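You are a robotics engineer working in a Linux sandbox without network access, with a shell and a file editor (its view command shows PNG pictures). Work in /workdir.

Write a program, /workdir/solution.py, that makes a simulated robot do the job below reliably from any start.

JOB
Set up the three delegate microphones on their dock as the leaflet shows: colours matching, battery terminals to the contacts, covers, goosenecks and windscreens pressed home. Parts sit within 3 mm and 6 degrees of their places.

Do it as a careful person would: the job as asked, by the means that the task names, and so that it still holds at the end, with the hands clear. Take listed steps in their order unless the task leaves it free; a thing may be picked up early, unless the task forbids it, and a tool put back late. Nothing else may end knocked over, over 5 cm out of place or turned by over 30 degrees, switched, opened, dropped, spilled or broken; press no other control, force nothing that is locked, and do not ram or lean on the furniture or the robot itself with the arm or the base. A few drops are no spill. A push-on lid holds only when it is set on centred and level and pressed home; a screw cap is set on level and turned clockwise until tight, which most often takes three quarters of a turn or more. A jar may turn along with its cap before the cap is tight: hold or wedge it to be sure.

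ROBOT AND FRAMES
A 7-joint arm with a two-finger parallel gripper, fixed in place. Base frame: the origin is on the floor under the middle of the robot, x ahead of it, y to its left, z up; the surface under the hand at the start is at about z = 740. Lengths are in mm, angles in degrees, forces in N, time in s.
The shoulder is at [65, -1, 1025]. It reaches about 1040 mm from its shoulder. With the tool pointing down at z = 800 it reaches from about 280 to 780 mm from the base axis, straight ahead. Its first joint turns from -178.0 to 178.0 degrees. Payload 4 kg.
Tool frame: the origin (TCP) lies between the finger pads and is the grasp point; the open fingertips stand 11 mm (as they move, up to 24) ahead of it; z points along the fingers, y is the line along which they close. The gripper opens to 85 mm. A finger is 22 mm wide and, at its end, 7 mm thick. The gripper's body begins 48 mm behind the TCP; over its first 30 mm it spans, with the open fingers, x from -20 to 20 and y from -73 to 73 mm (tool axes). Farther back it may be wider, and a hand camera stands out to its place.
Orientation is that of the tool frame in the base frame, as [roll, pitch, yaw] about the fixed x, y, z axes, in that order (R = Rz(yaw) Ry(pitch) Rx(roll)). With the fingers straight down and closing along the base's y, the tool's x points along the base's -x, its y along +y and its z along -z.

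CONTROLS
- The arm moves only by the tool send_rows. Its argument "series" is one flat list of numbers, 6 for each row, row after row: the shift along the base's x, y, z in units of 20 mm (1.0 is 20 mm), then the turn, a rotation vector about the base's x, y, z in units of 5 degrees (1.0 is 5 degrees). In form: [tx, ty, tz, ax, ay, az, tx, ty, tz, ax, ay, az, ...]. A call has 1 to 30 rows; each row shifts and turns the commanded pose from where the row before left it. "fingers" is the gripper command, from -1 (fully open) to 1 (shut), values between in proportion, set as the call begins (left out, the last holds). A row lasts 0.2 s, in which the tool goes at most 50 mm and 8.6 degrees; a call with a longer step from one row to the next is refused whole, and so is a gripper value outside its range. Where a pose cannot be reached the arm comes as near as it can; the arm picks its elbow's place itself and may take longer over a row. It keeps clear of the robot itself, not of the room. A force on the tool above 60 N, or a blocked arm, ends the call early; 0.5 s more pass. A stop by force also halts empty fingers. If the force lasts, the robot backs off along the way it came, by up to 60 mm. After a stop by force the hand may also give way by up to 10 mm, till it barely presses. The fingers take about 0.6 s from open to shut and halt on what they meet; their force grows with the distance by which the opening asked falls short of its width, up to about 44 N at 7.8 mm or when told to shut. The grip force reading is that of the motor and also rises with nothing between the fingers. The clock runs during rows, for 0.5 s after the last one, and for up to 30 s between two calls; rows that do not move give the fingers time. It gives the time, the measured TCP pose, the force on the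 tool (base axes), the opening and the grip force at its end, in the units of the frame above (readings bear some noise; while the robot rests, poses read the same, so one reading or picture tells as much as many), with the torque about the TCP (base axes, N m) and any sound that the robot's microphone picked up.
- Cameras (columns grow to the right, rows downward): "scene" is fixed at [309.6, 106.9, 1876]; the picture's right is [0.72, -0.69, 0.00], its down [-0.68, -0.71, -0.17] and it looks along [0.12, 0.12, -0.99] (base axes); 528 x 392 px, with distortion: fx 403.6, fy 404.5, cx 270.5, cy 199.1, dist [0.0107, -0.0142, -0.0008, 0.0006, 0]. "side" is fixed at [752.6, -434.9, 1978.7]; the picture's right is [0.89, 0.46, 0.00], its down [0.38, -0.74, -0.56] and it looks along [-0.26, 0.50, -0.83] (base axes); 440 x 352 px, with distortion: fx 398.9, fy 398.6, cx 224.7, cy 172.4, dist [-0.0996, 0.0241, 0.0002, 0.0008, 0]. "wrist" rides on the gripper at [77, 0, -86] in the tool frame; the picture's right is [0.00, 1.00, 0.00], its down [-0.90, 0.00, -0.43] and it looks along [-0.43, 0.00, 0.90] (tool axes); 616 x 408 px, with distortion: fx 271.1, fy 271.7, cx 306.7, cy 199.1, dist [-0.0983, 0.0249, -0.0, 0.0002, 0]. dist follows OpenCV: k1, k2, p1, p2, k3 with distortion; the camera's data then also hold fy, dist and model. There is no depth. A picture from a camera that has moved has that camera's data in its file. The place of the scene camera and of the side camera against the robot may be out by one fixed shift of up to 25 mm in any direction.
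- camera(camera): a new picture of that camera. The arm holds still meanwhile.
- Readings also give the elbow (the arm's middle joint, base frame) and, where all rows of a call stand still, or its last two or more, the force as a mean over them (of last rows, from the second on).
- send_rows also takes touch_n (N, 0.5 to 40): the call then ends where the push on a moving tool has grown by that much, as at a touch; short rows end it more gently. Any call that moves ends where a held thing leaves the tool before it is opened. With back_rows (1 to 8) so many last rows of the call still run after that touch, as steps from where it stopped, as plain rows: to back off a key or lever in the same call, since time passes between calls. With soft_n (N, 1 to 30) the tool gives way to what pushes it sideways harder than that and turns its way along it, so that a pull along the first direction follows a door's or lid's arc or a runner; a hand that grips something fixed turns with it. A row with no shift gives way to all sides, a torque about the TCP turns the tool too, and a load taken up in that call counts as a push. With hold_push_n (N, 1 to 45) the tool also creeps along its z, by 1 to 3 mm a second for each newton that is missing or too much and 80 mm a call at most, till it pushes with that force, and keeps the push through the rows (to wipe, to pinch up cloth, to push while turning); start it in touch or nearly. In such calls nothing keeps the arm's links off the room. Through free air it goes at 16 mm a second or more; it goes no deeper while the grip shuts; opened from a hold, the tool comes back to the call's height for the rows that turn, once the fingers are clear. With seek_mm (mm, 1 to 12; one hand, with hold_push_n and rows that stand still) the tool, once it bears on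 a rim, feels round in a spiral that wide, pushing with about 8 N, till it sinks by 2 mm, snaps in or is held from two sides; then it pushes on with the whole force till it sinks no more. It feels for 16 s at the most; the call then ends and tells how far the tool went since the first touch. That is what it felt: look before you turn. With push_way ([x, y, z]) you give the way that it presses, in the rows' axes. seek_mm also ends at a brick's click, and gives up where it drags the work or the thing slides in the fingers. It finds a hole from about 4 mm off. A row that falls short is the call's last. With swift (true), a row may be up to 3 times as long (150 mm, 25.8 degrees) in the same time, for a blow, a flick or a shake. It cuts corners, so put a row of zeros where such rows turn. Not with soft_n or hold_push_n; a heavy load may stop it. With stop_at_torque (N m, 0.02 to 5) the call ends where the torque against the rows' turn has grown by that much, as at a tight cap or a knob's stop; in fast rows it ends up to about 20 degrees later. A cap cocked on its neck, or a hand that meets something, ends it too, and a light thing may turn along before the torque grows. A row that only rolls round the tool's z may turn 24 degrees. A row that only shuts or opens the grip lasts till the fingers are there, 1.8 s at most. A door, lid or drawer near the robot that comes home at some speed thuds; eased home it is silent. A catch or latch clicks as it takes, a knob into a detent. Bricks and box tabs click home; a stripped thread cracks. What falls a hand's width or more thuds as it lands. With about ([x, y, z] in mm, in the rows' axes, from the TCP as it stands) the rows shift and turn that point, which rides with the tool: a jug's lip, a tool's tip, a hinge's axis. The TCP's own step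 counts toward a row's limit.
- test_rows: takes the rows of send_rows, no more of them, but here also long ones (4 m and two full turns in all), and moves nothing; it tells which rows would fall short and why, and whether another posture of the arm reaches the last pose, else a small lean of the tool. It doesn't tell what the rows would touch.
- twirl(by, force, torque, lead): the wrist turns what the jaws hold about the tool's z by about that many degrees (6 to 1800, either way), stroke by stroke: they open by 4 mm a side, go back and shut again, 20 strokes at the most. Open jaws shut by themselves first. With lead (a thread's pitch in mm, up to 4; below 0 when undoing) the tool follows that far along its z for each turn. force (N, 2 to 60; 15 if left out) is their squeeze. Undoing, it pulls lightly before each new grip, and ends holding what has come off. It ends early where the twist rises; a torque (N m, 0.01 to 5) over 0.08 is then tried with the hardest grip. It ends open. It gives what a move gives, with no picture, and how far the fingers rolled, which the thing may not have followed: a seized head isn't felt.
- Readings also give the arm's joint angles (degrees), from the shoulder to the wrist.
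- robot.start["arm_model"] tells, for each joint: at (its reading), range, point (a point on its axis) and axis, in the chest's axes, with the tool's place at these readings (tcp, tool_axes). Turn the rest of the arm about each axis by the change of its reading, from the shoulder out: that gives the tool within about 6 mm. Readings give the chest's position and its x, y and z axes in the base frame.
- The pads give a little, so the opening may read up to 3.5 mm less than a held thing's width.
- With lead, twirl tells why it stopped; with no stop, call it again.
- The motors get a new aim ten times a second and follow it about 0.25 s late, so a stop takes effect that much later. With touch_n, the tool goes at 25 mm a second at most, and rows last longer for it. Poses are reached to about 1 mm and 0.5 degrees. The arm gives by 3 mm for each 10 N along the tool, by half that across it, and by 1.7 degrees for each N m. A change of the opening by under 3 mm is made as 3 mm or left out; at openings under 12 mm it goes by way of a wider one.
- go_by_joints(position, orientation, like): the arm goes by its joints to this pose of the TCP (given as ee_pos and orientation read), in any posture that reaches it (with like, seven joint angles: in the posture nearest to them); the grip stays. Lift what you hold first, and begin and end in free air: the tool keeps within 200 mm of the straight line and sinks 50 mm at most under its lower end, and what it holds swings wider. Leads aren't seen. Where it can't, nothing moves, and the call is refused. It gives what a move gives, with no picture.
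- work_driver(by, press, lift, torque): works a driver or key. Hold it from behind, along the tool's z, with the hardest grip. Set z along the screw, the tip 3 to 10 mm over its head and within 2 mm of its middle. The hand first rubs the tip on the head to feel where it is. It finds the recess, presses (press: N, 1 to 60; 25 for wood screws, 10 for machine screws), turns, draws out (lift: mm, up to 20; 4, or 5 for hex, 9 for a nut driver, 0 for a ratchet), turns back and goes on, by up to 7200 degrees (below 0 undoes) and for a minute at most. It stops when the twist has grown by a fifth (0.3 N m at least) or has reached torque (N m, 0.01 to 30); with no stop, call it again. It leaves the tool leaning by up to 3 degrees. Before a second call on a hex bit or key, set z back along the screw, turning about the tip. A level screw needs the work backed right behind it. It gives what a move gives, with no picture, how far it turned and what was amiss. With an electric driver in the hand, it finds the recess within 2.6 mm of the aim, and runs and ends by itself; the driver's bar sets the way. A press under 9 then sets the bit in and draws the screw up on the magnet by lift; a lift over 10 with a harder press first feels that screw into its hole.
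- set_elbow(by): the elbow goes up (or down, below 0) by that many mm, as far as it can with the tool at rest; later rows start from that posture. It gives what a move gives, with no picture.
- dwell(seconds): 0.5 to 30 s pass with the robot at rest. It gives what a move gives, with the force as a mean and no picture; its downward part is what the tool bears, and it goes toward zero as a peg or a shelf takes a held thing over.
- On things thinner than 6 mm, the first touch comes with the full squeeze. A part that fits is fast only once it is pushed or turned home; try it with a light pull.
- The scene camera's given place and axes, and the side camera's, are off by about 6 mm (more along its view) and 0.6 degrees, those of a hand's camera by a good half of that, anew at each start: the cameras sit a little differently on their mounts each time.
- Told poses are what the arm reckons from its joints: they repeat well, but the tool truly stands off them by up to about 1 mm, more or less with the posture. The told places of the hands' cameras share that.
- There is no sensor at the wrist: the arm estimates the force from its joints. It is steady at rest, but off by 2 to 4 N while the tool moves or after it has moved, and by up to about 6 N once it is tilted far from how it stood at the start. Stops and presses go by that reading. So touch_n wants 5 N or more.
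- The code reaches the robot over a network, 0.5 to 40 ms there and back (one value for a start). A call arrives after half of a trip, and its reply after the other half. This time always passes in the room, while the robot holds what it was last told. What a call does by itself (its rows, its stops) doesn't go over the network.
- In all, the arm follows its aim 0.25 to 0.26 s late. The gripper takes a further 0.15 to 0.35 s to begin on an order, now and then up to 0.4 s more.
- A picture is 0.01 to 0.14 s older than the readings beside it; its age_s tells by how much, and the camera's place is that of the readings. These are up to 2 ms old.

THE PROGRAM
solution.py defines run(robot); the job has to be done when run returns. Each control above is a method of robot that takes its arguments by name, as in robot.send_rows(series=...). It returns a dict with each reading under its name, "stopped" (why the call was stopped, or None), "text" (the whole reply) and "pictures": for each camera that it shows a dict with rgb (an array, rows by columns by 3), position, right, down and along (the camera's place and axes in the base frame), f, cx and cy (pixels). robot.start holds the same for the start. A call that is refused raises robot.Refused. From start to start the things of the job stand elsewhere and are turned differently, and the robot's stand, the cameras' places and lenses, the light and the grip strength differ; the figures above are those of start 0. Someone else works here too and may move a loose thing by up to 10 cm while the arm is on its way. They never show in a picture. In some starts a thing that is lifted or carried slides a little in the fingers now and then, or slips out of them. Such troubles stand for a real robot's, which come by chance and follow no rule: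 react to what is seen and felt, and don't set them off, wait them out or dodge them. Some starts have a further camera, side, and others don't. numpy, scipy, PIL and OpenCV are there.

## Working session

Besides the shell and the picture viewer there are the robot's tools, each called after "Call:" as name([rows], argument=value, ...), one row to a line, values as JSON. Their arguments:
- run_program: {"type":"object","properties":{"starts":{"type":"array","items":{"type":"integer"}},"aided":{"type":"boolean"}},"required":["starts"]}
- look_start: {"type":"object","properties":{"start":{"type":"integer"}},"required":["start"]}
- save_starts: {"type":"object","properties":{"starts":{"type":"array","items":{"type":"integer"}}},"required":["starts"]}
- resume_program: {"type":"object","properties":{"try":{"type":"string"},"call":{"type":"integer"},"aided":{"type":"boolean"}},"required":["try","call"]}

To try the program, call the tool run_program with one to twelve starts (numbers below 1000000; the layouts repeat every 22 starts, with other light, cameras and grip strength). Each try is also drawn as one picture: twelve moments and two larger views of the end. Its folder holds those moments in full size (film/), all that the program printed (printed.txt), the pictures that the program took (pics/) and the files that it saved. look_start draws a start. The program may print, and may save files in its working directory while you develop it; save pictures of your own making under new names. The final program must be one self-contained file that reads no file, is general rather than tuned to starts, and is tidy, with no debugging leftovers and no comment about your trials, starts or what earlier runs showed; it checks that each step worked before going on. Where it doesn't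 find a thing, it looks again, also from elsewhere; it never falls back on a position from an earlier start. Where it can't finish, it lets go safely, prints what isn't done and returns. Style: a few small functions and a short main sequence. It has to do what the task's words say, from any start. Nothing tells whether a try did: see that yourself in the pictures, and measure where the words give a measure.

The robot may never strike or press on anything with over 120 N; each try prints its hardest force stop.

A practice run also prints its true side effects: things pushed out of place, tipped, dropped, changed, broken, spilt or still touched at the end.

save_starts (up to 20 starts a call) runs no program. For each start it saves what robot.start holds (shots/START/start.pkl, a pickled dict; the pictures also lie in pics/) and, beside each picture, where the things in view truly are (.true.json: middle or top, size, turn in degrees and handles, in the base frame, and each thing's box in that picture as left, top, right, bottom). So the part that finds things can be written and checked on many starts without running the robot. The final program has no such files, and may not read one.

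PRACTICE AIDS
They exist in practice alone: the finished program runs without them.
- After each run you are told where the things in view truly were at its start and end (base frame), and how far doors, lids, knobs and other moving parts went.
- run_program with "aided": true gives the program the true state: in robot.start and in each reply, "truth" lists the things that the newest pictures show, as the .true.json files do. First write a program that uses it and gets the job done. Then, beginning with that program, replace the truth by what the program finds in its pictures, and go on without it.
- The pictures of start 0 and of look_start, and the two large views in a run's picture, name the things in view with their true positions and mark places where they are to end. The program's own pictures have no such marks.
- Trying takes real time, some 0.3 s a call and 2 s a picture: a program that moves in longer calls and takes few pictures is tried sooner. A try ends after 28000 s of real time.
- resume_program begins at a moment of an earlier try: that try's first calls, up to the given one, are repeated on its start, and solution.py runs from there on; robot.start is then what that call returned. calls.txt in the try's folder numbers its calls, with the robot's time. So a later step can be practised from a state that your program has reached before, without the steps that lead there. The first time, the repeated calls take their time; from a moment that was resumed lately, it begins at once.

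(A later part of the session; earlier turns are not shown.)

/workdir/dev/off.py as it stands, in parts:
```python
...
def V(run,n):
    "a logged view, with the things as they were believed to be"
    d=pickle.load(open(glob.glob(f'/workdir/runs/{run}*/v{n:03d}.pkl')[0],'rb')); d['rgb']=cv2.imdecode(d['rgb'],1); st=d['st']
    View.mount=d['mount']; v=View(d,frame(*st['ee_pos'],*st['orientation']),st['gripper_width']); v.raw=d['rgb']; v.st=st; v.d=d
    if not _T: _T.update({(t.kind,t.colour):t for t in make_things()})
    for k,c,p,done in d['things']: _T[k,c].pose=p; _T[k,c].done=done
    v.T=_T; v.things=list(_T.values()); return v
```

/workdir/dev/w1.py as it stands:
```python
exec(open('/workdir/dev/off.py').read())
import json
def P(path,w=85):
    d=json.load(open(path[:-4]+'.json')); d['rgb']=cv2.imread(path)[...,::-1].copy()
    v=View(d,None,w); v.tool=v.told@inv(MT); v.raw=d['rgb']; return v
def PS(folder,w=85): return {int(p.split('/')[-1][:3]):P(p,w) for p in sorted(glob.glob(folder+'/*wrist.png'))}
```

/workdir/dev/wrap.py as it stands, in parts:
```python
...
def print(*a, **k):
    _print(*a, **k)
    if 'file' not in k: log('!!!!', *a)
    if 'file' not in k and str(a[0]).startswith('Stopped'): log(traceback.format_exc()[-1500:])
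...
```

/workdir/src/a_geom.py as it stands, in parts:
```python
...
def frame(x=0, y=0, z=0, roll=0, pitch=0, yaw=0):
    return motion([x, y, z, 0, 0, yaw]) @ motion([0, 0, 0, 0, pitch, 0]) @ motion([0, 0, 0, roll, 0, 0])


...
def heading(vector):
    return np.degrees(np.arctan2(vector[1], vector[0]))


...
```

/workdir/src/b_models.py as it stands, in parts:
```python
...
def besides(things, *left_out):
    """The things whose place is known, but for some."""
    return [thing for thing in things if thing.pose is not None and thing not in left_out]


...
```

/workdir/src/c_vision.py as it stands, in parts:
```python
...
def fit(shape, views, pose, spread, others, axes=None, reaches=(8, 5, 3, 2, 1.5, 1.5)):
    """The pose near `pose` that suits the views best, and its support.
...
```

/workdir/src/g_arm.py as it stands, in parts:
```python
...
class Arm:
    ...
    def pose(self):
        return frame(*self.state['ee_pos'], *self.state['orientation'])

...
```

View /workdir/v/a.png

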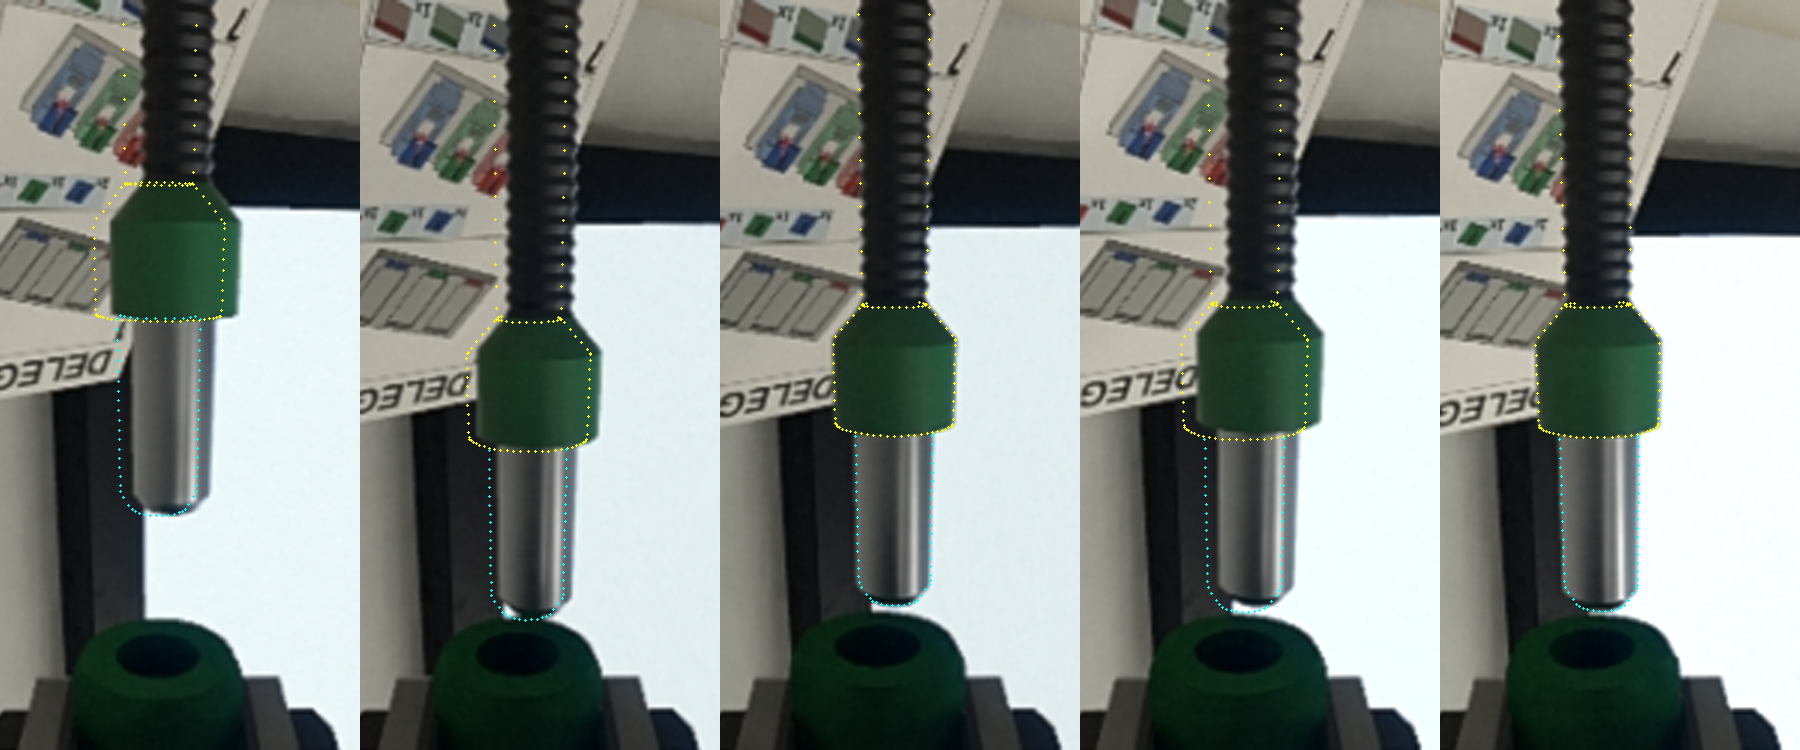

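```bash
cd /workdir && cmp solution.py keep/solution_044.py && wc -l solution.py && ls runs | tail -5 && cat src/i_job.py
```

```text
1697 solution.py
044_start5507
044_start5508
044_start5509
044_start5510
044_start5511


# ---------------------------------------------------------------- the job

def drag(arm, part, things):
    tool, shift = plan_drag(part, things)
    arm.grip(0)
    arm.travel(raised(tool, 30), things)
    if arm.feel_down(38):
        arm.follow([shift @ arm.pose], stride=4, touch_n=20)
        part.pose = shift @ part.pose
    arm.rise(45)


def take(arm, part, things, sure):
    """Plan a move, check the part's place from close by and pick it up; gives the move."""
    for _ in range(4):
        move, expected = plan(part, things), part.pose
        if move is NO_MOVE:
            drag(arm, part, things)
            raise Trouble('it had to be dragged into the open')
        arm.grip(move.grasp.opening)
        arm.travel(approach(move.grasp.tool), things)
        if not recognise(part, [arm.look()], things) and not sure:
            raise Trouble('it is not where it was')
        if norm(step_between(expected, part.pose)) < 8:
            break
    else:
        raise Trouble('it does not show clearly')
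    tool, pinch = part.pose @ inv(expected) @ move.grasp.tool, move.grasp.pinch
    part.origin = tool @ move.grasp.in_hand
    part.failed_grasps.append(tool)
    arm.follow([approach(tool)])
    if not arm.follow([tool], stride=5, touch_n=10) and not arm.is_at(tool):
        raise Trouble('the fingers met something')
    in_hand = squared(inv(arm.pose) @ part.origin, pinch)
    if part.kind == 'windscreen':
        arm.grip_lightly(pinch.width - 26 + FOAM_GRIP)
    else:
        arm.grip(0)
    if abs(arm.opening - pinch.width) > 4 or arm.opening < 1:
        raise Trouble('the fingers did not close on it')
    part.failed_grasps.pop()
    arm.hold(part, in_hand)
    arm.rise(25)
    return move


def check_grip(arm, view, things):
    """Fit the held part anew, for it may have slid between the pads; False if it does not show there."""
    if arm.edge_on:
        return True
    part, pads, rated = arm.held, arm.pose @ frame(z=14), []
    others, spread = besides(things, part, part.host), (0.9, 0.6, 1, 0.4, 1, 0.4)
    ways = [np.array([0, 0, -1])] + [np.array([0, 0, 1])] * (part.kind == 'windscreen')
    former_down = -part.pose[:3, :3] @ part.origin[2, :3]
    if angle(former_down, ways[0]) > 20:
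        ways.append(former_down)
    for shift in [np.zeros(3)] + [way * length for way in ways for length in (3, 6, 9, 12.5)]:
        guess = frame(*shift) @ part.pose
        pose, support = fit(part.gripped, [view], guess, spread, others, pads, (6, 4, 3, 2, 1.5, 1.5))
        doubt = 0.05 * abs((inv(pads) @ pose @ inv(guess) @ pads)[0, 3]) + 0.07 * shift.any()
        rated.append((support + 0.5 * likeness(part.gripped, [view], pose, others) - doubt, pose))
    score, pose = best_first(rated)[0]
    if score > 0.42:
        arm.hold(part, inv(arm.pose) @ pose)
    return score > (0.42 if part.kind == 'windscreen' else 0.28)


def sight(arm, host, things):
    """Fit the held part and its host in one picture, so that the camera's errors cancel; False if the host is gone."""
    view = arm.look()
    if not check_grip(arm, view, things):
        raise Trouble('it does not show in the fingers')
    others, guess, spread = besides(things, host, host.host), host.pose, (2, 2, 0.7, 0.2, 0.2, 1)
    if host.kind == 'gooseneck':  # it stands upright, and one picture hardly tells how far off it is
        guess, spread = frame(*guess[:3, 3], yaw=heading(guess[:3, 0])), (0.6, 0.6, 0.4, 0.05, 0.05, 0.1)
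    pose, support = fit(host.shape, [view], guess, spread, others, reaches=(5, 3, 2, 1.5, 1.5))
    if support > 0.42:
        host.pose = pose
    return support > 0.42


def swing(arm, view):
    """1 or -1 if the mouth of a held windscreen has clearly swung away from the palm or toward it, else 0."""
    part, rated = arm.held, []
    dome = frame(*apply(part.pose, [0, 0, 24]))
    for turn in np.r_[0, 10:36:5, -35:-9:5]:
        pose = dome @ motion([0, 0, 0, *turn * arm.pose[:3, 1]]) @ inv(dome) @ part.pose
        rated.append((likeness(part.gripped, [view], pose, []) - 0.11 * bool(turn), pose))
    return np.sign(round(step_between(part.pose, best_first(rated)[0][1])[:3] @ arm.pose[:3, 2]))


def slip_on(arm, part, things):
    """Lower a windscreen over its microphone; False if it swings aside.

    It is held so lightly that only pictures tell whether it gives way.
    """
    for _ in range(2):
        expected = part.pose[2, 3] - 9.5
        with suppress(Trouble):
            arm.feel_down(9.5)
        view = arm.look()
        if not check_grip(arm, view, things):
            raise Trouble('it was pushed out of the fingers')
        if side := swing(arm, view):
            part.lead -= 0.7 * side
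            return False
        if part.pose[2, 3] > expected + 3:
            break
    return True


def hover(arm, move, things):
    """Carry the held part to just over its seat, and go after the seat if that has been moved.

    Gives the seat in the frame of the host.
    """
    host, local, sink = move.host, inv(move.host.pose) @ move.target, FITTINGS[arm.held.kind].sink
    arm.travel(raised(move.target, sink + 20) @ inv(arm.in_hand), things)
    if not sight(arm, host, things):
        stand = host if host.kind == 'rack' else things[0]
        track(stand, look_at(arm, stand.centre, things, 320), things)
        arm.travel(raised(host.pose @ local, sink + 20) @ inv(arm.in_hand), things)
        sight(arm, host, things)
    return local


def aside(count):
    """Where to try for the count-th time: twice in the middle, then ever farther out, as seeds stand in a sunflower."""
    return frame(*apply(frame(yaw=137.5 * count), [1.15 * np.sqrt(max(0, count - 1)), 0, 0]))


def lower(arm, part, seat, things):
    """Lower the held part into a seat; False if it stays on the rim or goes astray."""
    fitting = FITTINGS[part.kind]
    if part.kind != 'windscreen':
        arm.feel_down(part.pose[2, 3] - seat[2, 3] + 3)
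    elif not slip_on(arm, part, things):
        return False
    if part.kind == 'plate' and part.pose[2, 3] - seat[2, 3] > fitting.entered and arm.seek() > 6:
        return part.pose[2, 3] - seat[2, 3] > -4
    return part.pose[2, 3] - seat[2, 3] < fitting.entered


def insert(arm, part, move, things):
    """Carry the part to its seat and lower it in, trying a little to each side if it lands on the rim."""
    fitting, host, local = FITTINGS[part.kind], move.host, hover(arm, move, things)
    height = fitting.sink + (15 if arm.edge_on else 3)  # with room for a slide that can't be seen
    for count in {'windscreen': [part.insertions % 6], 'plate': (0, 3, 4)}.get(part.kind, range(10)):
        arm.follow([raised(host.pose @ local, height + 3) @ inv(arm.in_hand)], stride=8)
        sight(arm, host, things)
        seat = host.pose @ local
        arm.bring(raised(frame(*-part.lead * arm.pose[:3, 2]) @ seat @ aside(count), height))
        part.insertions += 1
        if lower(arm, part, seat, things) and (not fitting.snaps or part.kind == 'windscreen' or arm.press()):
            arm.release(5 if part.kind == 'battery' else 11)
            part.pose = seat
            return
        arm.rise(seat[2, 3] + height + 2 - part.pose[2, 3])
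    raise Trouble('it does not go in')


def put_down(arm, pose, things):
    part = arm.held
    arm.travel(raised(pose, 22) @ inv(arm.in_hand), things)
    arm.feel_down(21 if part.kind == 'windscreen' else 24)
    arm.release(11)
    part.pose = pose


def free_hand(arm, things):
    """Put back what the fingers may still hold, and draw the hand clear."""
    if arm.held and arm.held.kind == 'windscreen' and not check_grip(arm, arm.look(), things):
        arm.held.failed_grasps.append(arm.held.origin @ inv(arm.in_hand))
        arm.held = None
    if arm.held:
        arm.rise(20)
        put_down(arm, arm.held.origin, things)
    else:
        arm.release(11)
    if clearance(way_up(arm.pose), hand_balls(85), besides(things)) > 4:
        arm.grip(85)


def press_from_above(arm, part, things):
    """Press on the top of a seated part with the shut fingers; gives how far it then stands over its seat."""
    rated = touches(apply(part.pose, [0, 0, 2 * part.shape.half[2]]), besides(things, part, part.host, part.host.host))
    tool = best_first((rating - norm(step_between(arm.pose, tool)[3:]) / 200, tool) for rating, tool in rated)[0][1]
    arm.grip(0)
    arm.travel(raised(tool, 30), things)
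    arm.feel_down(36)
    if FITTINGS[part.kind].snaps and arm.pose[2, 3] > tool[2, 3] - 3.5:
        arm.press()
    height = arm.pose[2, 3] - tool[2, 3]
    arm.rise(45)
    return height


def lean_of(arm, plate, things):
    """How far a plate leans toward the back of its unit, going by three pictures of its face."""
    unit = plate.host
    across = (heading(unit.pose[:3, 1]) - heading(plate.centre - SHOULDER) + 90) % 180 - 90
    views = look_at(arm, plate.centre, things, 230, [(across + twist, 0) for twist in (-40, 0, 40)])
    unit.pose, _ = fit(unit.shape, views, unit.pose, (2, 2, 0.7, 0.2, 0.2, 1), besides(things, unit, unit.host))
    plate.pose, others, rated = seats(plate)[0], around(plate, things), []
    for guess in (plate.pose @ frame(roll=roll) for roll in range(-6, 7, 2)):
        pose, support = fit(plate.perched, views, guess, (1, 0.7, 0.4, 5, 0.5, 1), others, guess, (3, 2, 1.5, 1.5))
        rated.append((support + likeness(plate.perched, views, pose, others), pose))
    score, pose = best_first(rated)[0]
    if score < 0.65:
        raise Trouble('it does not show in its slot')
    return 90 - angle(pose[:3, 2], plate.pose[:3, 1])


def nudge(arm, plate, side, stop, things):
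    """Push the top of a plate from one side, till the finger is at `stop` from the middle of the slot."""
    choices = grasps(plate, plate.pose, FITTINGS['plate'].pinches[0], besides(things, plate))
    grasp = min(choices, key=lambda choice: choice.cost, default=None)
    if grasp is None:
        raise Trouble('there is no room beside it')
    arm.grip(grasp.opening)
    arm.travel(approach(grasp.tool), things)
    if arm.follow([grasp.tool], stride=5, touch_n=10):
        shift = (stop - side * arm.opening / 2) * plate.pose[:3, 1]
        arm.follow([frame(*shift) @ grasp.tool], stride=0.8, touch_n=10)
        arm.follow([grasp.tool], stride=3)
    arm.follow([approach(grasp.tool)], stride=15)


def stand_upright(arm, plate, things):
    """A plate has so much play in its slot that it may lean against one wall; nudge it till it doesn't."""
    middle = 0
    for count in range(8):
        lean = lean_of(arm, plate, things)
        if abs(lean) < min(2 + count / 2, 4):
            return True
        side = np.sign(lean)
        if count:  # the last push ended too far to this side
            middle -= 0.6 * side
        nudge(arm, plate, side, middle + 3 * side - lean / 3.5, things)
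    return False


def is_home(arm, part, things):
    """Make sure of a part that has entered its seat: by pictures, by its snap or by its height."""
    if part.kind == 'plate':
        return stand_upright(arm, part, things)
    if part.kind == 'unit':
        found = match(part.shape, [arm.look()], part.pose, (1.5,) * 6, around(part, things), 1)
        return found.support > 0.65 and norm(step_between(part.pose, found.pose)) < 3
    return arm.snapped or -3.5 < press_from_above(arm, part, things) < 2.8 or arm.snapped


def install(arm, part, things):
    """Get a part home; after any trouble, find it again and go on from where it lies."""
    part.done = tried_seat = False
    for _ in range(14):
        try:
            sure, arm.snapped = part.lost, False
            if part.lost:
                free_hand(arm, things)
                if not relocate(arm, part, things):
                    break
            seat = None if tried_seat else seat_under(part)
            tried_seat = seat is not None
            if tried_seat:
                part.pose = seat
            else:
                move = take(arm, part, things, sure)
                if move.host:
                    insert(arm, part, move, things)
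                else:
                    put_down(arm, move.target, things)
                if move.host is not part.host:
                    continue
            if not is_home(arm, part, things):
                raise Trouble('it is not home')
            part.done = True
            return
        except Trouble as trouble:
            print(f'{part}: {trouble}')
            part.lost = True
    raise Trouble(f'{part} could not be found or fitted')


def make_things():
    """The dock, the leaflet and the rack, then the parts in the order of the leaflet's steps."""
    things = {(kind, None): Thing(kind) for kind in ('dock', 'leaflet', 'rack')}
    for (kind, fitting), colour in itertools.product(FITTINGS.items(), COLOURS):
        things[kind, colour] = Thing(kind, colour, things[fitting.host, None if kind == 'unit' else colour])
    return list(things.values())


def run(robot):
    arm, things = Arm(robot), make_things()
    parts = [thing for thing in things if thing.host]
    try:
        survey(arm, things)
        for part in parts:
            install(arm, part, things)
        for plate in parts[-3:-1]:  # fitting the later plates may have shaken these
            install(arm, plate, things)
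    except Exception as trouble:  # whatever went wrong, let go safely
        print(f'Stopped: {trouble}')
        with suppress(Trouble, robot.Refused):
            free_hand(arm, things)
    with suppress(Trouble, robot.Refused):
        arm.rise(max(0, 1050 - arm.pose[2, 3]))
    missing = [str(part) for part in parts if not part.done]
    print('Not done: ' + ', '.join(missing) if missing else 'All three microphones are set up.')
```

```bash
cd /workdir && cat dev/x9.py && echo ------- && cat dev/x5.py && echo ------ && cat dev/off.py && cat mk.sh
```

```text
exec(open('/workdir/dev/w1.py').read())
ps=sorted(glob.glob('/workdir/runs/044_start5503/pics/*wrist.png')); w=[P(p) for p in ps[1:10]]
things=make_things(); look_at=lambda *a: w[6:]; spot_dock(None,w[:6],things); print(six(View.mount),six(things[0].pose))
vs=PS('/workdir/runs/044_start5503/pics',24); g=[t for t in things if str(t)=='gooseneck (green)'][0]; ims=[]
for k in (373,386,435,483,531):
    v=vs[k]; y=v.tool[:3,1]; z=v.tool[:3,2]; out=[]
    base=frame(516,-78,774.5)
    for name,sp,re in (('now',(.6,.6,.4,.05,.05,.1),(5,3,2,1.5,1.5)),('old',(.7,.7,.5,.7,.7,.1),(5,3,2,1.5,1.5))):
        out=[]
        for d in (-3,-2,-1,0,1,2,3):
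            p0=frame(*d*y)@base; p,s=fit(g.shape,[v],p0,sp,[],p0,re); e=apply(p,[0,0,163])-apply(base,[0,0,163]); out.append('%5.1f %4.1f %4.1f %.2f'%(e@y,e@z,e[2],s))
            if d==0 and name=='now':
                im=draw(v,[(g,p)],sc=3); ims.append(im[:750,760:1120].copy())
        print(k,name,' |'.join(out))
sheet(ims,5)
-------
exec(open('/workdir/dev/off.py').read())
import re
END={3313:[(612,383),(681,319)],3316:[(482,505),(533,427)],4400:[(470,357),(538,290)],4401:[(501,384),(561,311)],4402:[(563,147),(563,51)],4403:[(500,15),(516,-78)],4404:[(561,-11),(572,-106)],4405:[(289,349),(361,411)],4406:[(450,438),(514,367)],4407:[(613,-119),(595,-212)],4408:[(481,387),(554,328)],4409:[(510,386),(571,312)]}
VAR={'now':(.7,.7,.5,.7,.7,.1),'a':(1,1,.5,.1,.1,.1),'b':(.5,.5,.3,.05,.05,.1),'c':(1,1,.15,.05,.05,.1),'d':(.3,.3,.3,.02,.02,.1),'e':(2,2,.05,.02,.02,.1)}
rows=[]
for f in sorted(glob.glob('/workdir/runs/0*/log.txt')):
    run=f.split('/')[-2]
    if run<'015': continue
    seen=set()
    for m in re.finditer(r'LOOK v(\d+)\n  GRIP windscreen \((\w+)\) True.*\n  HOST True.*\n(?:  #\d+ send.*\n)*  #\d+ LOOK v(\d+)\n  GRIP windscreen.*\n  HOST True',open(f).read()):
        c=m[2]
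        if c=='blue' or c in seen: continue
        seen.add(c); v2=V(run,int(m[3])); v1=V(run,int(m[1])); host=v1.T['gooseneck',c]; T=v1.d['truth']
        if T: cs=[np.array(t['centre'])[:2] for t in T if 'goose' in t['name']]
        elif run[:3]=='042': cs=np.array(END[int(run.split('start')[1])])
        else: continue
        if not len(cs): continue
        true=min(cs,key=lambda x:norm(x-host.pose[:2,3]))
        if norm(true-host.pose[:2,3])>8: continue
        z=v1.tool[:2,2]/norm(v1.tool[:2,2]); y=np.array([-z[1],z[0]]); others=besides(v1.things,host,host.host); row=[]
        def err(p): e=apply(p,[0,0,163])[:2]-true; return [e@z,e@y]
        row.append(err(host.pose))
        for sp in VAR.values():
            p=host.pose
            for v in (v1,v2): p,s=fit(host.shape,[v],p,sp,others,p,(5,3,2,1.5,1.5))
            row.append(err(p))
        rows.append(row)
        if abs(row[1][0])>1.5: print(run,c,np.array(row)[:,0])
R=np.array(rows); print(len(R),['prior']+list(VAR))
for k,n in ((0,'depth'),(1,'side')): print(n,'mean',R[...,k].mean(0),'sd',R[...,k].std(0),'max',np.abs(R[...,k]-R[...,k].mean(0)).max(0))
------
# offline helpers: load the program's parts and saved pictures
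import glob,pickle,sys,time
exec(''.join(open(f).read() for f in sorted(glob.glob('/workdir/src/*.py'))))
MT=np.eye(4); MT[:3,:3]=np.array([[0,1,0],[-.9023,0,-.4311],[-.4311,0,.9023]]).T; MT[:3,3]=[76.9,0,-86.7]
def load(path,w=85):
    d=pickle.load(open(path,'rb')); st=d['st']
    v=View(d,None,st.get('gripper_width',w)); v.tool=frame(*st['ee_pos'],*st['orientation']) if 'ee_pos' in st else v.told@inv(MT); v.raw=d['rgb']; v.st=st; return v
def L(run,name,w=85): return load(glob.glob(f'/workdir/runs/{run}/x_{name}.pkl')[0],w)
def draw(v,items,others=(),sc=3,crop=None,hand=False,text=''):
    im=cv2.resize(v.raw[...,::-1],None,fx=sc,fy=sc,interpolation=cv2.INTER_CUBIC)
    allp=[]
    for th,pose in items:
        line=outline(th.shape,v,inv(v.camera)@pose,[o for o in others if o is not th])
        for p,pa in zip(line.pixels,line.paints):
            q=np.round((p+.5)*sc-.5).astype(int); cv2.circle(im,(int(q[0]),int(q[1])),1 if sc>2 else 0,(0,255,255) if pa<8 else (255,255,0),-1)
        allp.append(line.pixels)
    if hand:
        g=np.mgrid[0:v.size[1]:1,0:v.size[0]:1][::-1].reshape(2,-1).T
        flat=cv2.undistortPoints(((g-v.middle)/v.focal).reshape(-1,1,2),np.eye(3),v.lens)[:,0]
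        P=apply(v.camera,np.c_[flat,np.ones(len(flat))]*400)
        m=v.hidden(P,[]).reshape(v.size[1],v.size[0]).astype('u1')
        cs,_=cv2.findContours(cv2.resize(m,None,fx=sc,fy=sc,interpolation=0),cv2.RETR_LIST,cv2.CHAIN_APPROX_NONE); cv2.drawContours(im,cs,-1,(0,0,255),1)
    if crop:
        p=np.concatenate(allp); c=((p.min(0)+p.max(0))/2 if len(p) else v.middle)*sc; c=np.clip(c,crop/2,np.array(im.shape[1::-1])-crop/2).astype(int)
        im=im[c[1]-crop//2:c[1]+crop//2,c[0]-crop//2:c[0]+crop//2].copy()
    cv2.putText(im,text,(4,14),0,.5,(255,255,255),3); cv2.putText(im,text,(4,14),0,.5,(0,0,0),1)
    return im
def sheet(ims,cols,out='a'):
    h=max(i.shape[0] for i in ims); w=max(i.shape[1] for i in ims)
    ims=[cv2.copyMakeBorder(i,0,h-i.shape[0],0,w-i.shape[1],0) for i in ims]
    while len(ims)%cols: ims.append(np.zeros_like(ims[0]))
    cv2.imwrite(f'/workdir/v/{out}.png',np.vstack([np.hstack(ims[i:i+cols]) for i in range(0,len(ims),cols)]))
def six(T): return np.round(np.r_[T[:3,3],Rotation.from_matrix(T[:3,:3]).as_euler('xyz',degrees=True)],2)
np.set_printoptions(suppress=True,linewidth=200,precision=2)
def ortho(v,T,w,h,s,text=''):
    "rectified picture of the plane z=0 of frame T, w x h mm, s px/mm, with 5 mm ticks"
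    g=np.mgrid[0:int(h*s),0:int(w*s)].astype(float); P=np.stack([(g[1]+.5)/s-w/2,h/2-(g[0]+.5)/s,0*g[0]],-1)
    uv=v.project(apply(T,P)).astype('f4'); im=cv2.remap(np.ascontiguousarray(v.raw[...,::-1]),uv,None,cv2.INTER_CUBIC)
    for k in range(-40,41):
        c=(0,0,255) if k==0 else (0,255,255); l=12 if k%2==0 else 6; x=int((w/2+5*k)*s); y=int((h/2+5*k)*s)
        cv2.line(im,(x,0),(x,l),c); cv2.line(im,(0,y),(l,y),c); cv2.line(im,(x,im.shape[0]),(x,im.shape[0]-l),c); cv2.line(im,(im.shape[1],y),(im.shape[1]-l,y),c)
    cv2.putText(im,text,(14,26),0,.5,(255,255,255),1); return im
_T={}
def V(run,n):
    "a logged view, with the things as they were believed to be"
    d=pickle.load(open(glob.glob(f'/workdir/runs/{run}*/v{n:03d}.pkl')[0],'rb')); d['rgb']=cv2.imdecode(d['rgb'],1); st=d['st']
    View.mount=d['mount']; v=View(d,frame(*st['ee_pos'],*st['orientation']),st['gripper_width']); v.raw=d['rgb']; v.st=st; v.d=d
    if not _T: _T.update({(t.kind,t.colour):t for t in make_things()})
    for k,c,p,done in d['things']: _T[k,c].pose=p; _T[k,c].done=done
    v.T=_T; v.things=list(_T.values()); return v
#!/bin/bash
# mk.sh: final build; mk.sh dev [extra files]: with logging
cd /workdir; if [ "$1" = dev ]; then shift; cat src/*.py dev/wrap.py "$@" > solution.py; else cat src/*.py > solution.py; fi; python -c "import ast;ast.parse(open('solution.py').read())"; wc -l solution.py
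```

```bash
cd /workdir && cat src/c_vision.py
```

```text
# ---------------------------------------------------------------- pictures

def paint_maps(rgb):
    """How much each pixel looks like each of PAINTS, from 0 to 1."""
    smooth = cv2.GaussianBlur(rgb, (0, 0), 0.7)
    level = np.log(smooth + 10)
    a, b = level[..., 0] - level[..., 1] + 0.03, level[..., 2] - level[..., 1] + 0.05
    maps = []
    for hue in np.radians(list(HUES.values())):
        along, across = a * np.cos(hue) + b * np.sin(hue), np.abs(b * np.cos(hue) - a * np.sin(hue))
        maps.append(np.clip((along - 1.2 * across - 0.12) / 0.16, 0, 1))
    grey = np.clip((0.4 - np.hypot(a, b)) / 0.2, 0, 1)
    dark, dull = np.clip((110 - smooth.max(2)) / 70, 0, 1), np.clip(1 - np.ptp(smooth, axis=2) / 70, 0, 1)
    maps += [grey * (1 - dark ** 2) * np.clip((b + 0.15) / 0.25, 0, 1), dark, dull, 0 * dark]
    return np.dstack(maps).astype(np.float32)


class View:
    """A wrist picture. `mount` corrects the told place of the camera; it is shared by all views."""
    mount = np.eye(4)

    def __init__(self, picture, tool, opening):
        left, _, right = np.linalg.svd(np.array([picture['right'], picture['down'], picture['along']]).T)
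        self.told = frame(*picture['position'])
        self.told[:3, :3] = left @ right
        self.tool, self.hand = tool, hand_solids(opening)
        self.focal = np.array([picture['f'], picture.get('fy', picture['f'])])
        self.middle = np.array([picture['cx'], picture['cy']])
        self.lens = np.array(picture.get('dist', [0] * 5), float)
        self.rgb = cv2.GaussianBlur(np.float32(picture['rgb']), (0, 0), 0.5)
        self.maps = paint_maps(np.float32(picture['rgb']))
        self.size = np.array(self.rgb.shape[1::-1])

    @property
    def camera(self):
        return self.told @ View.mount

    def pixels(self, points):
        """Where points of the camera frame show; those far out of view come out far off the picture."""
        flat = np.clip(points[..., :2] / np.maximum(points[..., 2:], 1e-3), -3, 3)
        (k1, k2), skew = self.lens[:2], self.lens[3:1:-1]
        r2 = np.sum(flat ** 2, -1, keepdims=True)
        flat = flat * (1 + k1 * r2 + k2 * r2 ** 2 + 2 * (flat @ skew)[..., None]) + r2 * skew
        return flat * self.focal + self.middle

    def project(self, points):
        return self.pixels(apply(inv(self.camera), points))

    def on_level(self, pixels, height):
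        """The points at a given height that show at these pixels."""
        flat = ((np.array(pixels, float) - self.middle) / self.focal).reshape(-1, 1, 2)
        flat = cv2.undistortPoints(flat, np.eye(3), self.lens)[:, 0]
        rays = np.c_[flat, np.ones(len(flat))] @ self.camera[:3, :3].T
        eye = self.camera[:3, 3]
        return eye + rays * (height - eye[2]) / np.minimum(rays[:, 2:], -0.05)

    def contains(self, pixels, border=3):
        return np.all((pixels >= border) & (pixels < self.size - border), -1)

    def paint_at(self, pixels, paints):
        cells = np.clip(np.rint(pixels).astype(int), 0, self.size - 1)
        return self.maps[cells[..., 1], cells[..., 0], paints]

    def hidden(self, points, things):
        """Which points the hand or any of the things keeps from the camera."""
        eye = self.camera[:3, 3]
        result = blocked(eye, points, self.tool, self.hand)
        for thing in things:
            result |= blocked(eye, points, thing.pose, thing.shape.solids)
        return result


def blocked(eye, points, pose, solids):
    """Which of the lines from the eye to the points pass through one of the convex solids."""
    to_local = inv(pose)
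    eye, points = apply(to_local, eye), apply(to_local, points)
    result = np.zeros(len(points), bool)
    for planes in solids:
        start, rate = planes[:, :3] @ eye + planes[:, 3] + 0.4, (points - eye) @ planes[:, :3].T + 1e-9
        crossing = -start / rate
        result |= np.where(rate < 0, crossing, 0).max(1) < np.where(rate > 0, crossing, 1).min(1).clip(max=1)
    return result


Outline = namedtuple('Outline', 'points pixels normals paints')


def outline(shape, view, sight, others=None):
    """The edges of a shape as seen at `sight`, its pose in the camera frame; normals point outward.

    With `others`, what they, the hand or the shape itself hide is left out and creases are added.
    """
    eye = inv(sight)[:3, 3]
    points, ways, face1, face2 = shape.edges.transpose(1, 0, 2)
    front1, front2 = (np.sum(face * (eye - points), 1) > 0 for face in (face1, face2))
    rim = front1 != front2
    keep = rim.copy()
    if others is not None:
        keep |= front1 & front2 & (np.sum(face1 * face2, 1) < 0.3)
        keep[keep] = view.contains(view.pixels(apply(sight, points[keep])))
        keep[keep] = ~blocked(eye, shape.probes[keep], np.eye(4), shape.solids)
        keep[keep] = ~view.hidden(apply(view.camera @ sight, points[keep]), others)
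    points = points[keep]
    pixels = view.pixels(apply(sight, points))
    along = view.pixels(apply(sight, points + 0.1 * ways[keep])) - pixels
    normals = along[:, ::-1] * [1, -1] / (norm(along, axis=1)[:, None] + 1e-9)
    outward = view.pixels(apply(sight, points + 0.1 * (face1 + face2)[keep])) - pixels
    normals *= np.sign(np.sum(normals * outward, 1))[:, None]
    return Outline(points, pixels, normals, np.where(rim, shape.paints, PAINTS.index('plain'))[keep])


def contrast(view, line, margin, shifts=np.zeros((1, 2))):
    """How well the paints lie inside an outline and not outside it, for each shift of the outline."""
    pixels = line.pixels + shifts[:, None]
    drop = (view.paint_at(pixels - margin * line.normals, line.paints)
            - view.paint_at(pixels + margin * line.normals, line.paints)) * view.contains(pixels)
    paints = set(line.paints) - {PAINTS.index('plain')}
    return sum(drop[:, line.paints == paint].mean(1) for paint in paints) / max(len(paints), 1) + 0 * shifts[:, 0]


def nearest_edges(view, line, reach):
    """For each outline point, the likeliest edge along its normal: pixel and confidence."""
    offsets = np.arange(-reach - 2, reach + 2.1, 0.5)
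    spots = np.float32(line.pixels[:, None] + offsets[:, None] * line.normals[:, None])
    side = np.float32(line.normals[:, None, ::-1] * [1, -1])
    colours = sum(cv2.remap(view.rgb, spots + k * side, None, cv2.INTER_CUBIC) for k in (-1, 0, 1)) / 3
    slope = norm(colours[:, 4:] - colours[:, :-4], axis=2)[:, 1:-1]
    paint = view.paint_at(spots, line.paints[:, None])
    drop = (paint[:, :-8] - paint[:, 8:]).clip(0, 1)
    before, here, after, offsets = slope[:, :-2], slope[:, 1:-1], slope[:, 2:], offsets[4:-4]
    trust = np.tanh(here / 30) * (0.4 + 0.6 * drop) * ((here >= before) & (here >= after) & (here > 7))
    best = np.arange(len(spots)), np.argmax(trust * np.exp(-(offsets / reach) ** 2), 1)
    fine = 0.25 * (before - after)[best] / np.minimum((before - 2 * here + after)[best], -1e-6)
    return line.pixels + (offsets[best[1]] + fine.clip(-0.5, 0.5))[:, None] * line.normals, trust[best]


def adjust(shape, views, sight, spread, others, reaches):
    """Find the numbers x for which the shape at sight(x, i) lies on the edges of each view i.

    `spread` tells how far each number may be from zero. Also gives the share of the outline that fits.
    """
    x, spread, support = np.zeros(len(spread)), np.array(spread, float), 0.0
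    for reach in reaches:
        lines = [(i, outline(shape, view, sight(x, i), others)) for i, view in enumerate(views)]
        matches = [(i, line, *nearest_edges(views[i], line, reach)) for i, line in lines if len(line.points)]
        if not matches:
            return x, 0.0

        def misses(x):
            return np.concatenate([np.sum((views[i].pixels(apply(sight(x, i), line.points)) - edges) * line.normals, 1)
                                   for i, line, edges, _ in matches])

        trust = np.concatenate([match[3] for match in matches])
        miss = misses(x)
        slopes = np.array([(misses(x + nudge) - miss) / 0.01 for nudge in 0.01 * np.eye(len(x))]).T
        change = np.zeros(len(x))
        for _ in range(4):
            weights = trust / (1 + ((miss + slopes @ change) / (0.35 * reach)) ** 2) ** 2 * (1.5 / reach) ** 2
            change = -np.linalg.solve(slopes.T @ (slopes * weights[:, None]) + np.diag(spread ** -2),
                                      slopes.T @ (weights * miss) + x / spread ** 2)
        x = x + change
        support = np.mean((trust > 0.12) & (np.abs(miss + slopes @ change) < 0.7))
    return x, support


def fit(shape, views, pose, spread, others, axes=None, reaches=(8, 5, 3, 2, 1.5, 1.5)):
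    """The pose near `pose` that suits the views best, and its support.

    `spread` holds the likely shifts and turns about `axes`, by default the base axes at the shape's centre.
    """
    axes = frame(*apply(pose, shape.centre)) if axes is None else axes
    local, cameras = inv(axes) @ pose, [inv(view.camera) @ axes for view in views]
    x, support = adjust(shape, views, lambda x, i: cameras[i] @ motion(x) @ local, spread, others, reaches)
    return axes @ motion(x) @ local, support
```

```bash
cd /workdir && OMP_NUM_THREADS=1 python dev/x9.py 2>&1 | tail -14; cat dev/w1.py; cat dev/wrap.py
```

```text
[ 1.18  2.45  1.33  0.28 -0.04  0.35] [460.99 -89.12 740.     0.    -0.01 -79.43]
373 now  -2.7  0.1 -0.1 0.28 | -1.8 -0.0 -0.4 0.26 | -1.1 -0.0 -0.4 0.36 | -0.2 -0.1 -0.5 0.40 |  1.6  0.1 -0.5 0.81 |  1.6  0.1 -0.6 0.78 |  1.7  0.1 -0.5 0.77
373 old  -2.7  0.3 -0.1 0.30 | -1.1 -0.5 -0.5 0.36 | -1.2 -0.5 -0.5 0.35 | -0.2 -0.8 -0.5 0.41 |  1.7  0.1 -0.6 0.79 |  1.5  0.1 -0.6 0.80 |  1.4  0.0 -0.6 0.82
386 now  -3.0  0.0 -0.0 0.29 | -1.5  0.0 -0.1 0.26 | -1.3  0.1 -0.1 0.25 |  0.2  0.1 -0.1 0.25 |  1.4  0.2 -0.5 0.88 |  1.4  0.2 -0.5 0.87 |  1.5  0.3 -0.5 0.84
386 old  -2.9  0.4 -0.1 0.31 | -1.2  0.6 -0.1 0.31 | -1.3  0.6 -0.1 0.29 |  1.6  0.3 -0.5 0.73 |  1.4  0.3 -0.5 0.88 |  1.3  0.1 -0.5 0.91 |  1.2 -0.1 -0.5 0.90
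435 now  -3.1 -0.0 -0.0 0.27 | -1.5  0.1 -0.2 0.31 | -1.4  0.1 -0.2 0.32 |  1.3  0.0 -0.7 0.82 |  1.3  0.1 -0.7 0.79 |  1.3  0.1 -0.7 0.78 |  3.0  0.2 -0.3 0.18
435 old  -3.2 -0.5 -0.0 0.29 | -1.4  0.4 -0.2 0.29 | -1.4  0.9 -0.2 0.32 |  1.4 -0.0 -0.7 0.75 |  1.2 -0.1 -0.7 0.86 |  1.1 -0.2 -0.7 0.90 |  1.0 -0.4 -0.8 0.90
483 now  -3.2 -0.2  0.2 0.28 | -2.4 -0.1 -0.1 0.28 | -0.8 -0.0 -0.2 0.30 |  0.2  0.0 -0.2 0.29 |  2.0  0.4 -0.8 0.82 |  2.0  0.4 -0.8 0.83 |  2.0  0.5 -0.8 0.84
483 old  -2.4 -0.6 -0.1 0.29 | -2.5 -0.8 -0.2 0.32 | -0.8  0.5 -0.3 0.35 |  0.3  0.7 -0.2 0.28 |  2.0  0.7 -0.8 0.79 |  1.9  0.6 -0.8 0.88 |  1.8  0.5 -0.8 0.91
531 now  -3.3 -0.0 -0.0 0.33 | -1.8  0.0 -0.1 0.26 | -0.8  0.1 -0.1 0.34 |  0.9  0.2 -0.4 0.83 |  1.0  0.2 -0.4 0.81 |  1.0  0.2 -0.4 0.81 |  3.0  0.0 -0.0 0.22
531 old  -3.5 -0.7 -0.1 0.35 | -1.8 -0.0 -0.1 0.26 | -0.8  0.7 -0.1 0.37 |  1.0  0.4 -0.3 0.79 |  0.9  0.3 -0.4 0.91 |  0.8  0.1 -0.4 0.91 |  3.0  0.3 -0.0 0.24
exec(open('/workdir/dev/off.py').read())
import json
def P(path,w=85):
    d=json.load(open(path[:-4]+'.json')); d['rgb']=cv2.imread(path)[...,::-1].copy()
    v=View(d,None,w); v.tool=v.told@inv(MT); v.raw=d['rgb']; return v
def PS(folder,w=85): return {int(p.split('/')[-1][:3]):P(p,w) for p in sorted(glob.glob(folder+'/*wrist.png'))}


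# ======== development logging
import pickle, time, traceback, warnings; warnings.simplefilter('ignore', UserWarning)
_log = open('log.txt', 'w'); _n = [0, 0]; _arm = []; _things = []
np.set_printoptions(suppress=True, linewidth=250, precision=2)
def six(T): return np.round(np.r_[T[:3, 3], Rotation.from_matrix(T[:3, :3]).as_euler('xyz', degrees=True)], 1).tolist()
def log(*a): print(*a, file=_log, flush=True)
def _r(v, n=1): return np.round(np.array(v, float), n).tolist()
class Spy:
    def __init__(s, robot): s.robot = robot; s.start = robot.start; s.Refused = robot.Refused
    def __getattr__(s, name):
        def call(**kw):
            st = getattr(s.robot, name)(**kw); _n[0] += 1
            if name == 'camera':
                d = dict(st['pictures'][kw['camera']]); a = _arm[0]; d['st'] = {k: v for k, v in a.state.items() if k not in ('pictures', 'truth')}
                d['mount'] = View.mount; d['things'] = [(t.kind, t.colour, t.pose, t.done) for t in _things]; d['held'] = a.held and (a.held.kind, a.held.colour); d['truth'] = st.get('truth')
                d['rgb'] = cv2.imencode('.png', d['rgb'])[1]
                _n[1] += 1; pickle.dump(d, open(f'v{_n[1]:03d}.pkl', 'wb')); log(f'  #{_n[0]} LOOK v{_n[1]}')
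            else:
                rows = np.reshape(kw.pop('series', []), (-1, 6))
                log(f'  #{_n[0]} {name[:4]} n{len(rows)} d{_r(rows.sum(0)[:3] * 20)} {kw} t{st["t"]} p{st["ee_pos"]}{st["orientation"]} F{st["force"]} w{st["gripper_width"]}/{st["finger_force"]} q{np.round(st["joint angles"]).astype(int).tolist()}', (st['stopped'] or '')[:90], st.get('heard', ''))
            return st
        return call
def _wrap(name, before=None, after=None, owner=None):
    f = getattr(owner, name) if owner else globals()[name]
    def g(*a, **k):
        if before: before(*a, **k)
        r = f(*a, **k)
        if after: after(r, *a, **k)
        return r
    setattr(owner, name, g) if owner else globals().__setitem__(name, g)
_depth = [0]
_wrap('__init__', after=lambda r, a, robot: _arm.append(a), owner=Arm)
_wrap('make_things', after=lambda r: _things.extend(r))
def _m(f): return '%.2f/%.2f %s' % (f.score, f.support, np.round(six(f.pose)).astype(int).tolist())
_wrap('search', after=lambda r, th, *a, **k: th.found_at is None and log('  SEARCH', th, [_m(f) for f in best_first(r)[:2]]))
_wrap('candidates', after=lambda r, th, *a: log('  CAND', th, [_m(f) for f in r[:3]], 'cpu %.0f' % time.process_time()))
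_wrap('relocate', lambda a, p, t: log('RELOCATE', p, six(p.pose)), lambda r, a, p, t: log('  RELOCATED', r, six(p.pose)))
_last = {}
_wrap('match', after=lambda r, *a, **k: _last.update(match=r))
_wrap('recognise', lambda p, *a: _last.update(pose=p.pose), lambda r, p, *a: log('  RECOG', p, r, '%.2f' % _last['match'].support, 'moved', _r(step_between(_last['pose'], p.pose))))
_wrap('best_first', after=lambda r, *a: _last.update(best=r))
_wrap('check_grip', lambda a, *x: _last.update(pose=a.held.pose), lambda r, a, *x: a.edge_on or log('  GRIP', a.held, r, 'score %.2f sup %.2f' % (_last['best'][0][0], _last['best'][0][0]), 'moved', _r(step_between(_last['pose'], a.held.pose))))
_wrap('sight', lambda a, h, t: _last.update(host=h.pose), lambda r, a, h, t: log('  HOST', r, 'moved', _r(step_between(_last['host'], h.pose))))
_wrap('track', lambda s, *a: _last.update(stand=s.pose), lambda r, s, *a: log('  TRACK', s, 'moved', _r(step_between(_last['stand'], s.pose))))
_wrap('plan_drag', after=lambda r, p, t: log('  DRAG', p, six(r[0]), _r(r[1][:2, 3])))
_wrap('press_from_above', after=lambda r, a, p, t: log('  HEIGHT', p, '%.1f' % r))
_wrap('is_home', after=lambda r, a, p, t: log('  HOME', p, r, '%.2f' % _last['match'].support if p.kind == 'unit' else ''))
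_wrap('put_down', before=lambda a, pose, t: log('  PUTDOWN', a.held, six(pose)))
_wrap('calibrate', after=lambda r, d, v: log('CALIB %.2f' % r, six(View.mount), six(d.pose)))
_wrap('plan', after=lambda m, p, t: log('PLAN', p, 'NONE') if m is NO_MOVE else log('PLAN', p, 'cost %.1f' % m.cost, m.host or 'STAGE', 'axis', m.grasp.pinch.axis, m.grasp.pinch.centre, 'open', m.grasp.opening, 'tool', six(m.grasp.tool), '->', six(m.target @ inv(m.grasp.in_hand))))
_wrap('bring', after=lambda r, a, pose: log('  BROUGHT miss', _r(step_between(a.held.pose, pose), 2)), owner=Arm)
def _felt(r, a, *x, **k):
    if a.held and a.held.host: log('  FELT', a.held, r, 'off seat', _r(a.held.pose[:3, 3] - seats(a.held)[0][:3, 3]))
_wrap('feel_down', after=_felt, owner=Arm)
_wrap('seek', after=lambda r, a: log('  SEEK %.1f' % r), owner=Arm)
_wrap('press', after=lambda r, a: log('  PRESSED', r), owner=Arm)
_wrap('install', before=lambda a, p, t: log('=====', p, 'call', _n[0], 'cpu %.0f' % time.process_time()))
_print = print
def print(*a, **k):
    _print(*a, **k)
    if 'file' not in k: log('!!!!', *a)
    if 'file' not in k and str(a[0]).startswith('Stopped'): log(traceback.format_exc()[-1500:])
_run = run
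def run(robot):
    try: _run(Spy(robot))
    except Exception: print(traceback.format_exc()[-1500:])
    pickle.dump([(t.kind, t.colour, t.pose, t.done) for t in _things], open('end.pkl', 'wb'))
_wrap('swing', after=lambda r, a, v: r and log('  SWING', r))
_wrap('sidestep', after=lambda r, t, *a: log('  SIDESTEP', _r(step_between(t, r))))
_wrap('lean_of', after=lambda r, a, p, t: log('  LEAN', p, '%.1f' % r, 'scores', _r([x[0] for x in _last['best']], 2)))
```

```bash
cd /workdir && cat > dev/y1.py <<'EOF'
exec(open('/workdir/dev/off.py').read())
import re,collections
res=collections.defaultdict(list)
for f in sorted(glob.glob('/workdir/runs/04[23]*/log.txt')):
    run=f.split('/')[-2]
    for m in re.finditer(r'LOOK v(\d+)\n(?:  GRIP (\w+) \((\w+)\) True.*\n)?  HOST (\w+)',open(f).read()):
        v=V(run,int(m[1])); held=v.d['held']
        if not held or held[0]!='windscreen': continue
        host=v.T['gooseneck',held[1]]
        if norm(host.pose[:2,3]-v.tool[:2,3])>60: continue
        others=besides(v.things,host,host.host)
        up=frame(*host.pose[:3,3],yaw=heading(host.pose[:3,0])); y=v.tool[:3,1]; z=v.tool[:3,2]
        F=[fit(host.shape,[v],frame(*d*y)@up,(.6,.6,.4,.05,.05,.1),others,reaches=(5,3,2,1.5,1.5)) for d in (0,-1.5,1.5,-3,3)]
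        e=[(p[:3,3]-up[:3,3])@y for p,s in F]; s=[s for p,s in F]; b=int(np.argmax(s))
        res[0].append((e[b]-e[0],s[0],s[b],(F[b][0][:3,3]-F[0][0][:3,3])@z))
        if abs(e[b]-e[0])>.3 or s[b]<.55: print(run,m[1],held[1],m[4],np.array(e),np.array(s))
R=np.array(res[0]); print(len(R),'changed>0.3',(abs(R[:,0])>.3).sum(),'sd',R.std(0),'mean',R.mean(0))
EOF
OMP_NUM_THREADS=1 timeout 550 python dev/y1.py 2>&1 | tail -40
```

```text
042_start3313 56 green True [-0.14 -0.51  1.32 -3.18  2.94] [0.6  0.61 0.25 0.3  0.2 ]
042_start3313 63 green True [-0.24 -0.55  1.22 -3.24  3.08] [0.61 0.61 0.32 0.35 0.34]
042_start3313 84 blue False [-0.02 -0.7   1.41 -3.19  3.01] [0.37 0.34 0.18 0.23 0.27]
042_start3313 89 blue True [-0.25 -0.84  1.26 -3.35  2.99] [0.41 0.35 0.21 0.26 0.19]
042_start4403 68 blue True [-0.59 -0.68  1.43 -2.49  3.04] [0.43 0.42 0.22 0.35 0.31]
042_start4405 50 red True [ 0.9  -1.33  0.98 -2.88  3.05] [0.52 0.22 0.55 0.1  0.23]
042_start4405 51 red True [ 1.   -1.07  1.08 -3.2   1.94] [0.5  0.15 0.52 0.2  0.24]
042_start4405 55 green False [ 0.37 -1.11  1.14 -2.7   3.44] [0.26 0.15 0.27 0.2  0.28]
042_start4405 60 green True [ 0.45 -1.43  0.87 -2.98  3.08] [0.48 0.26 0.48 0.25 0.39]
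043_start4410 50 red False [ 1.22 -1.37  1.34 -2.94  1.73] [0.4  0.18 0.47 0.24 0.37]
043_start4410 59 green True [ 0.35 -1.32  0.89 -2.57  2.83] [0.5  0.42 0.65 0.37 0.33]
043_start4410 60 green False [ 0.01 -0.48  0.59 -2.82  2.59] [0.41 0.44 0.59 0.26 0.22]
153 changed>0.3 5 sd [0.26 0.12 0.12 0.06] mean [0.03 0.73 0.74 0.01]
```

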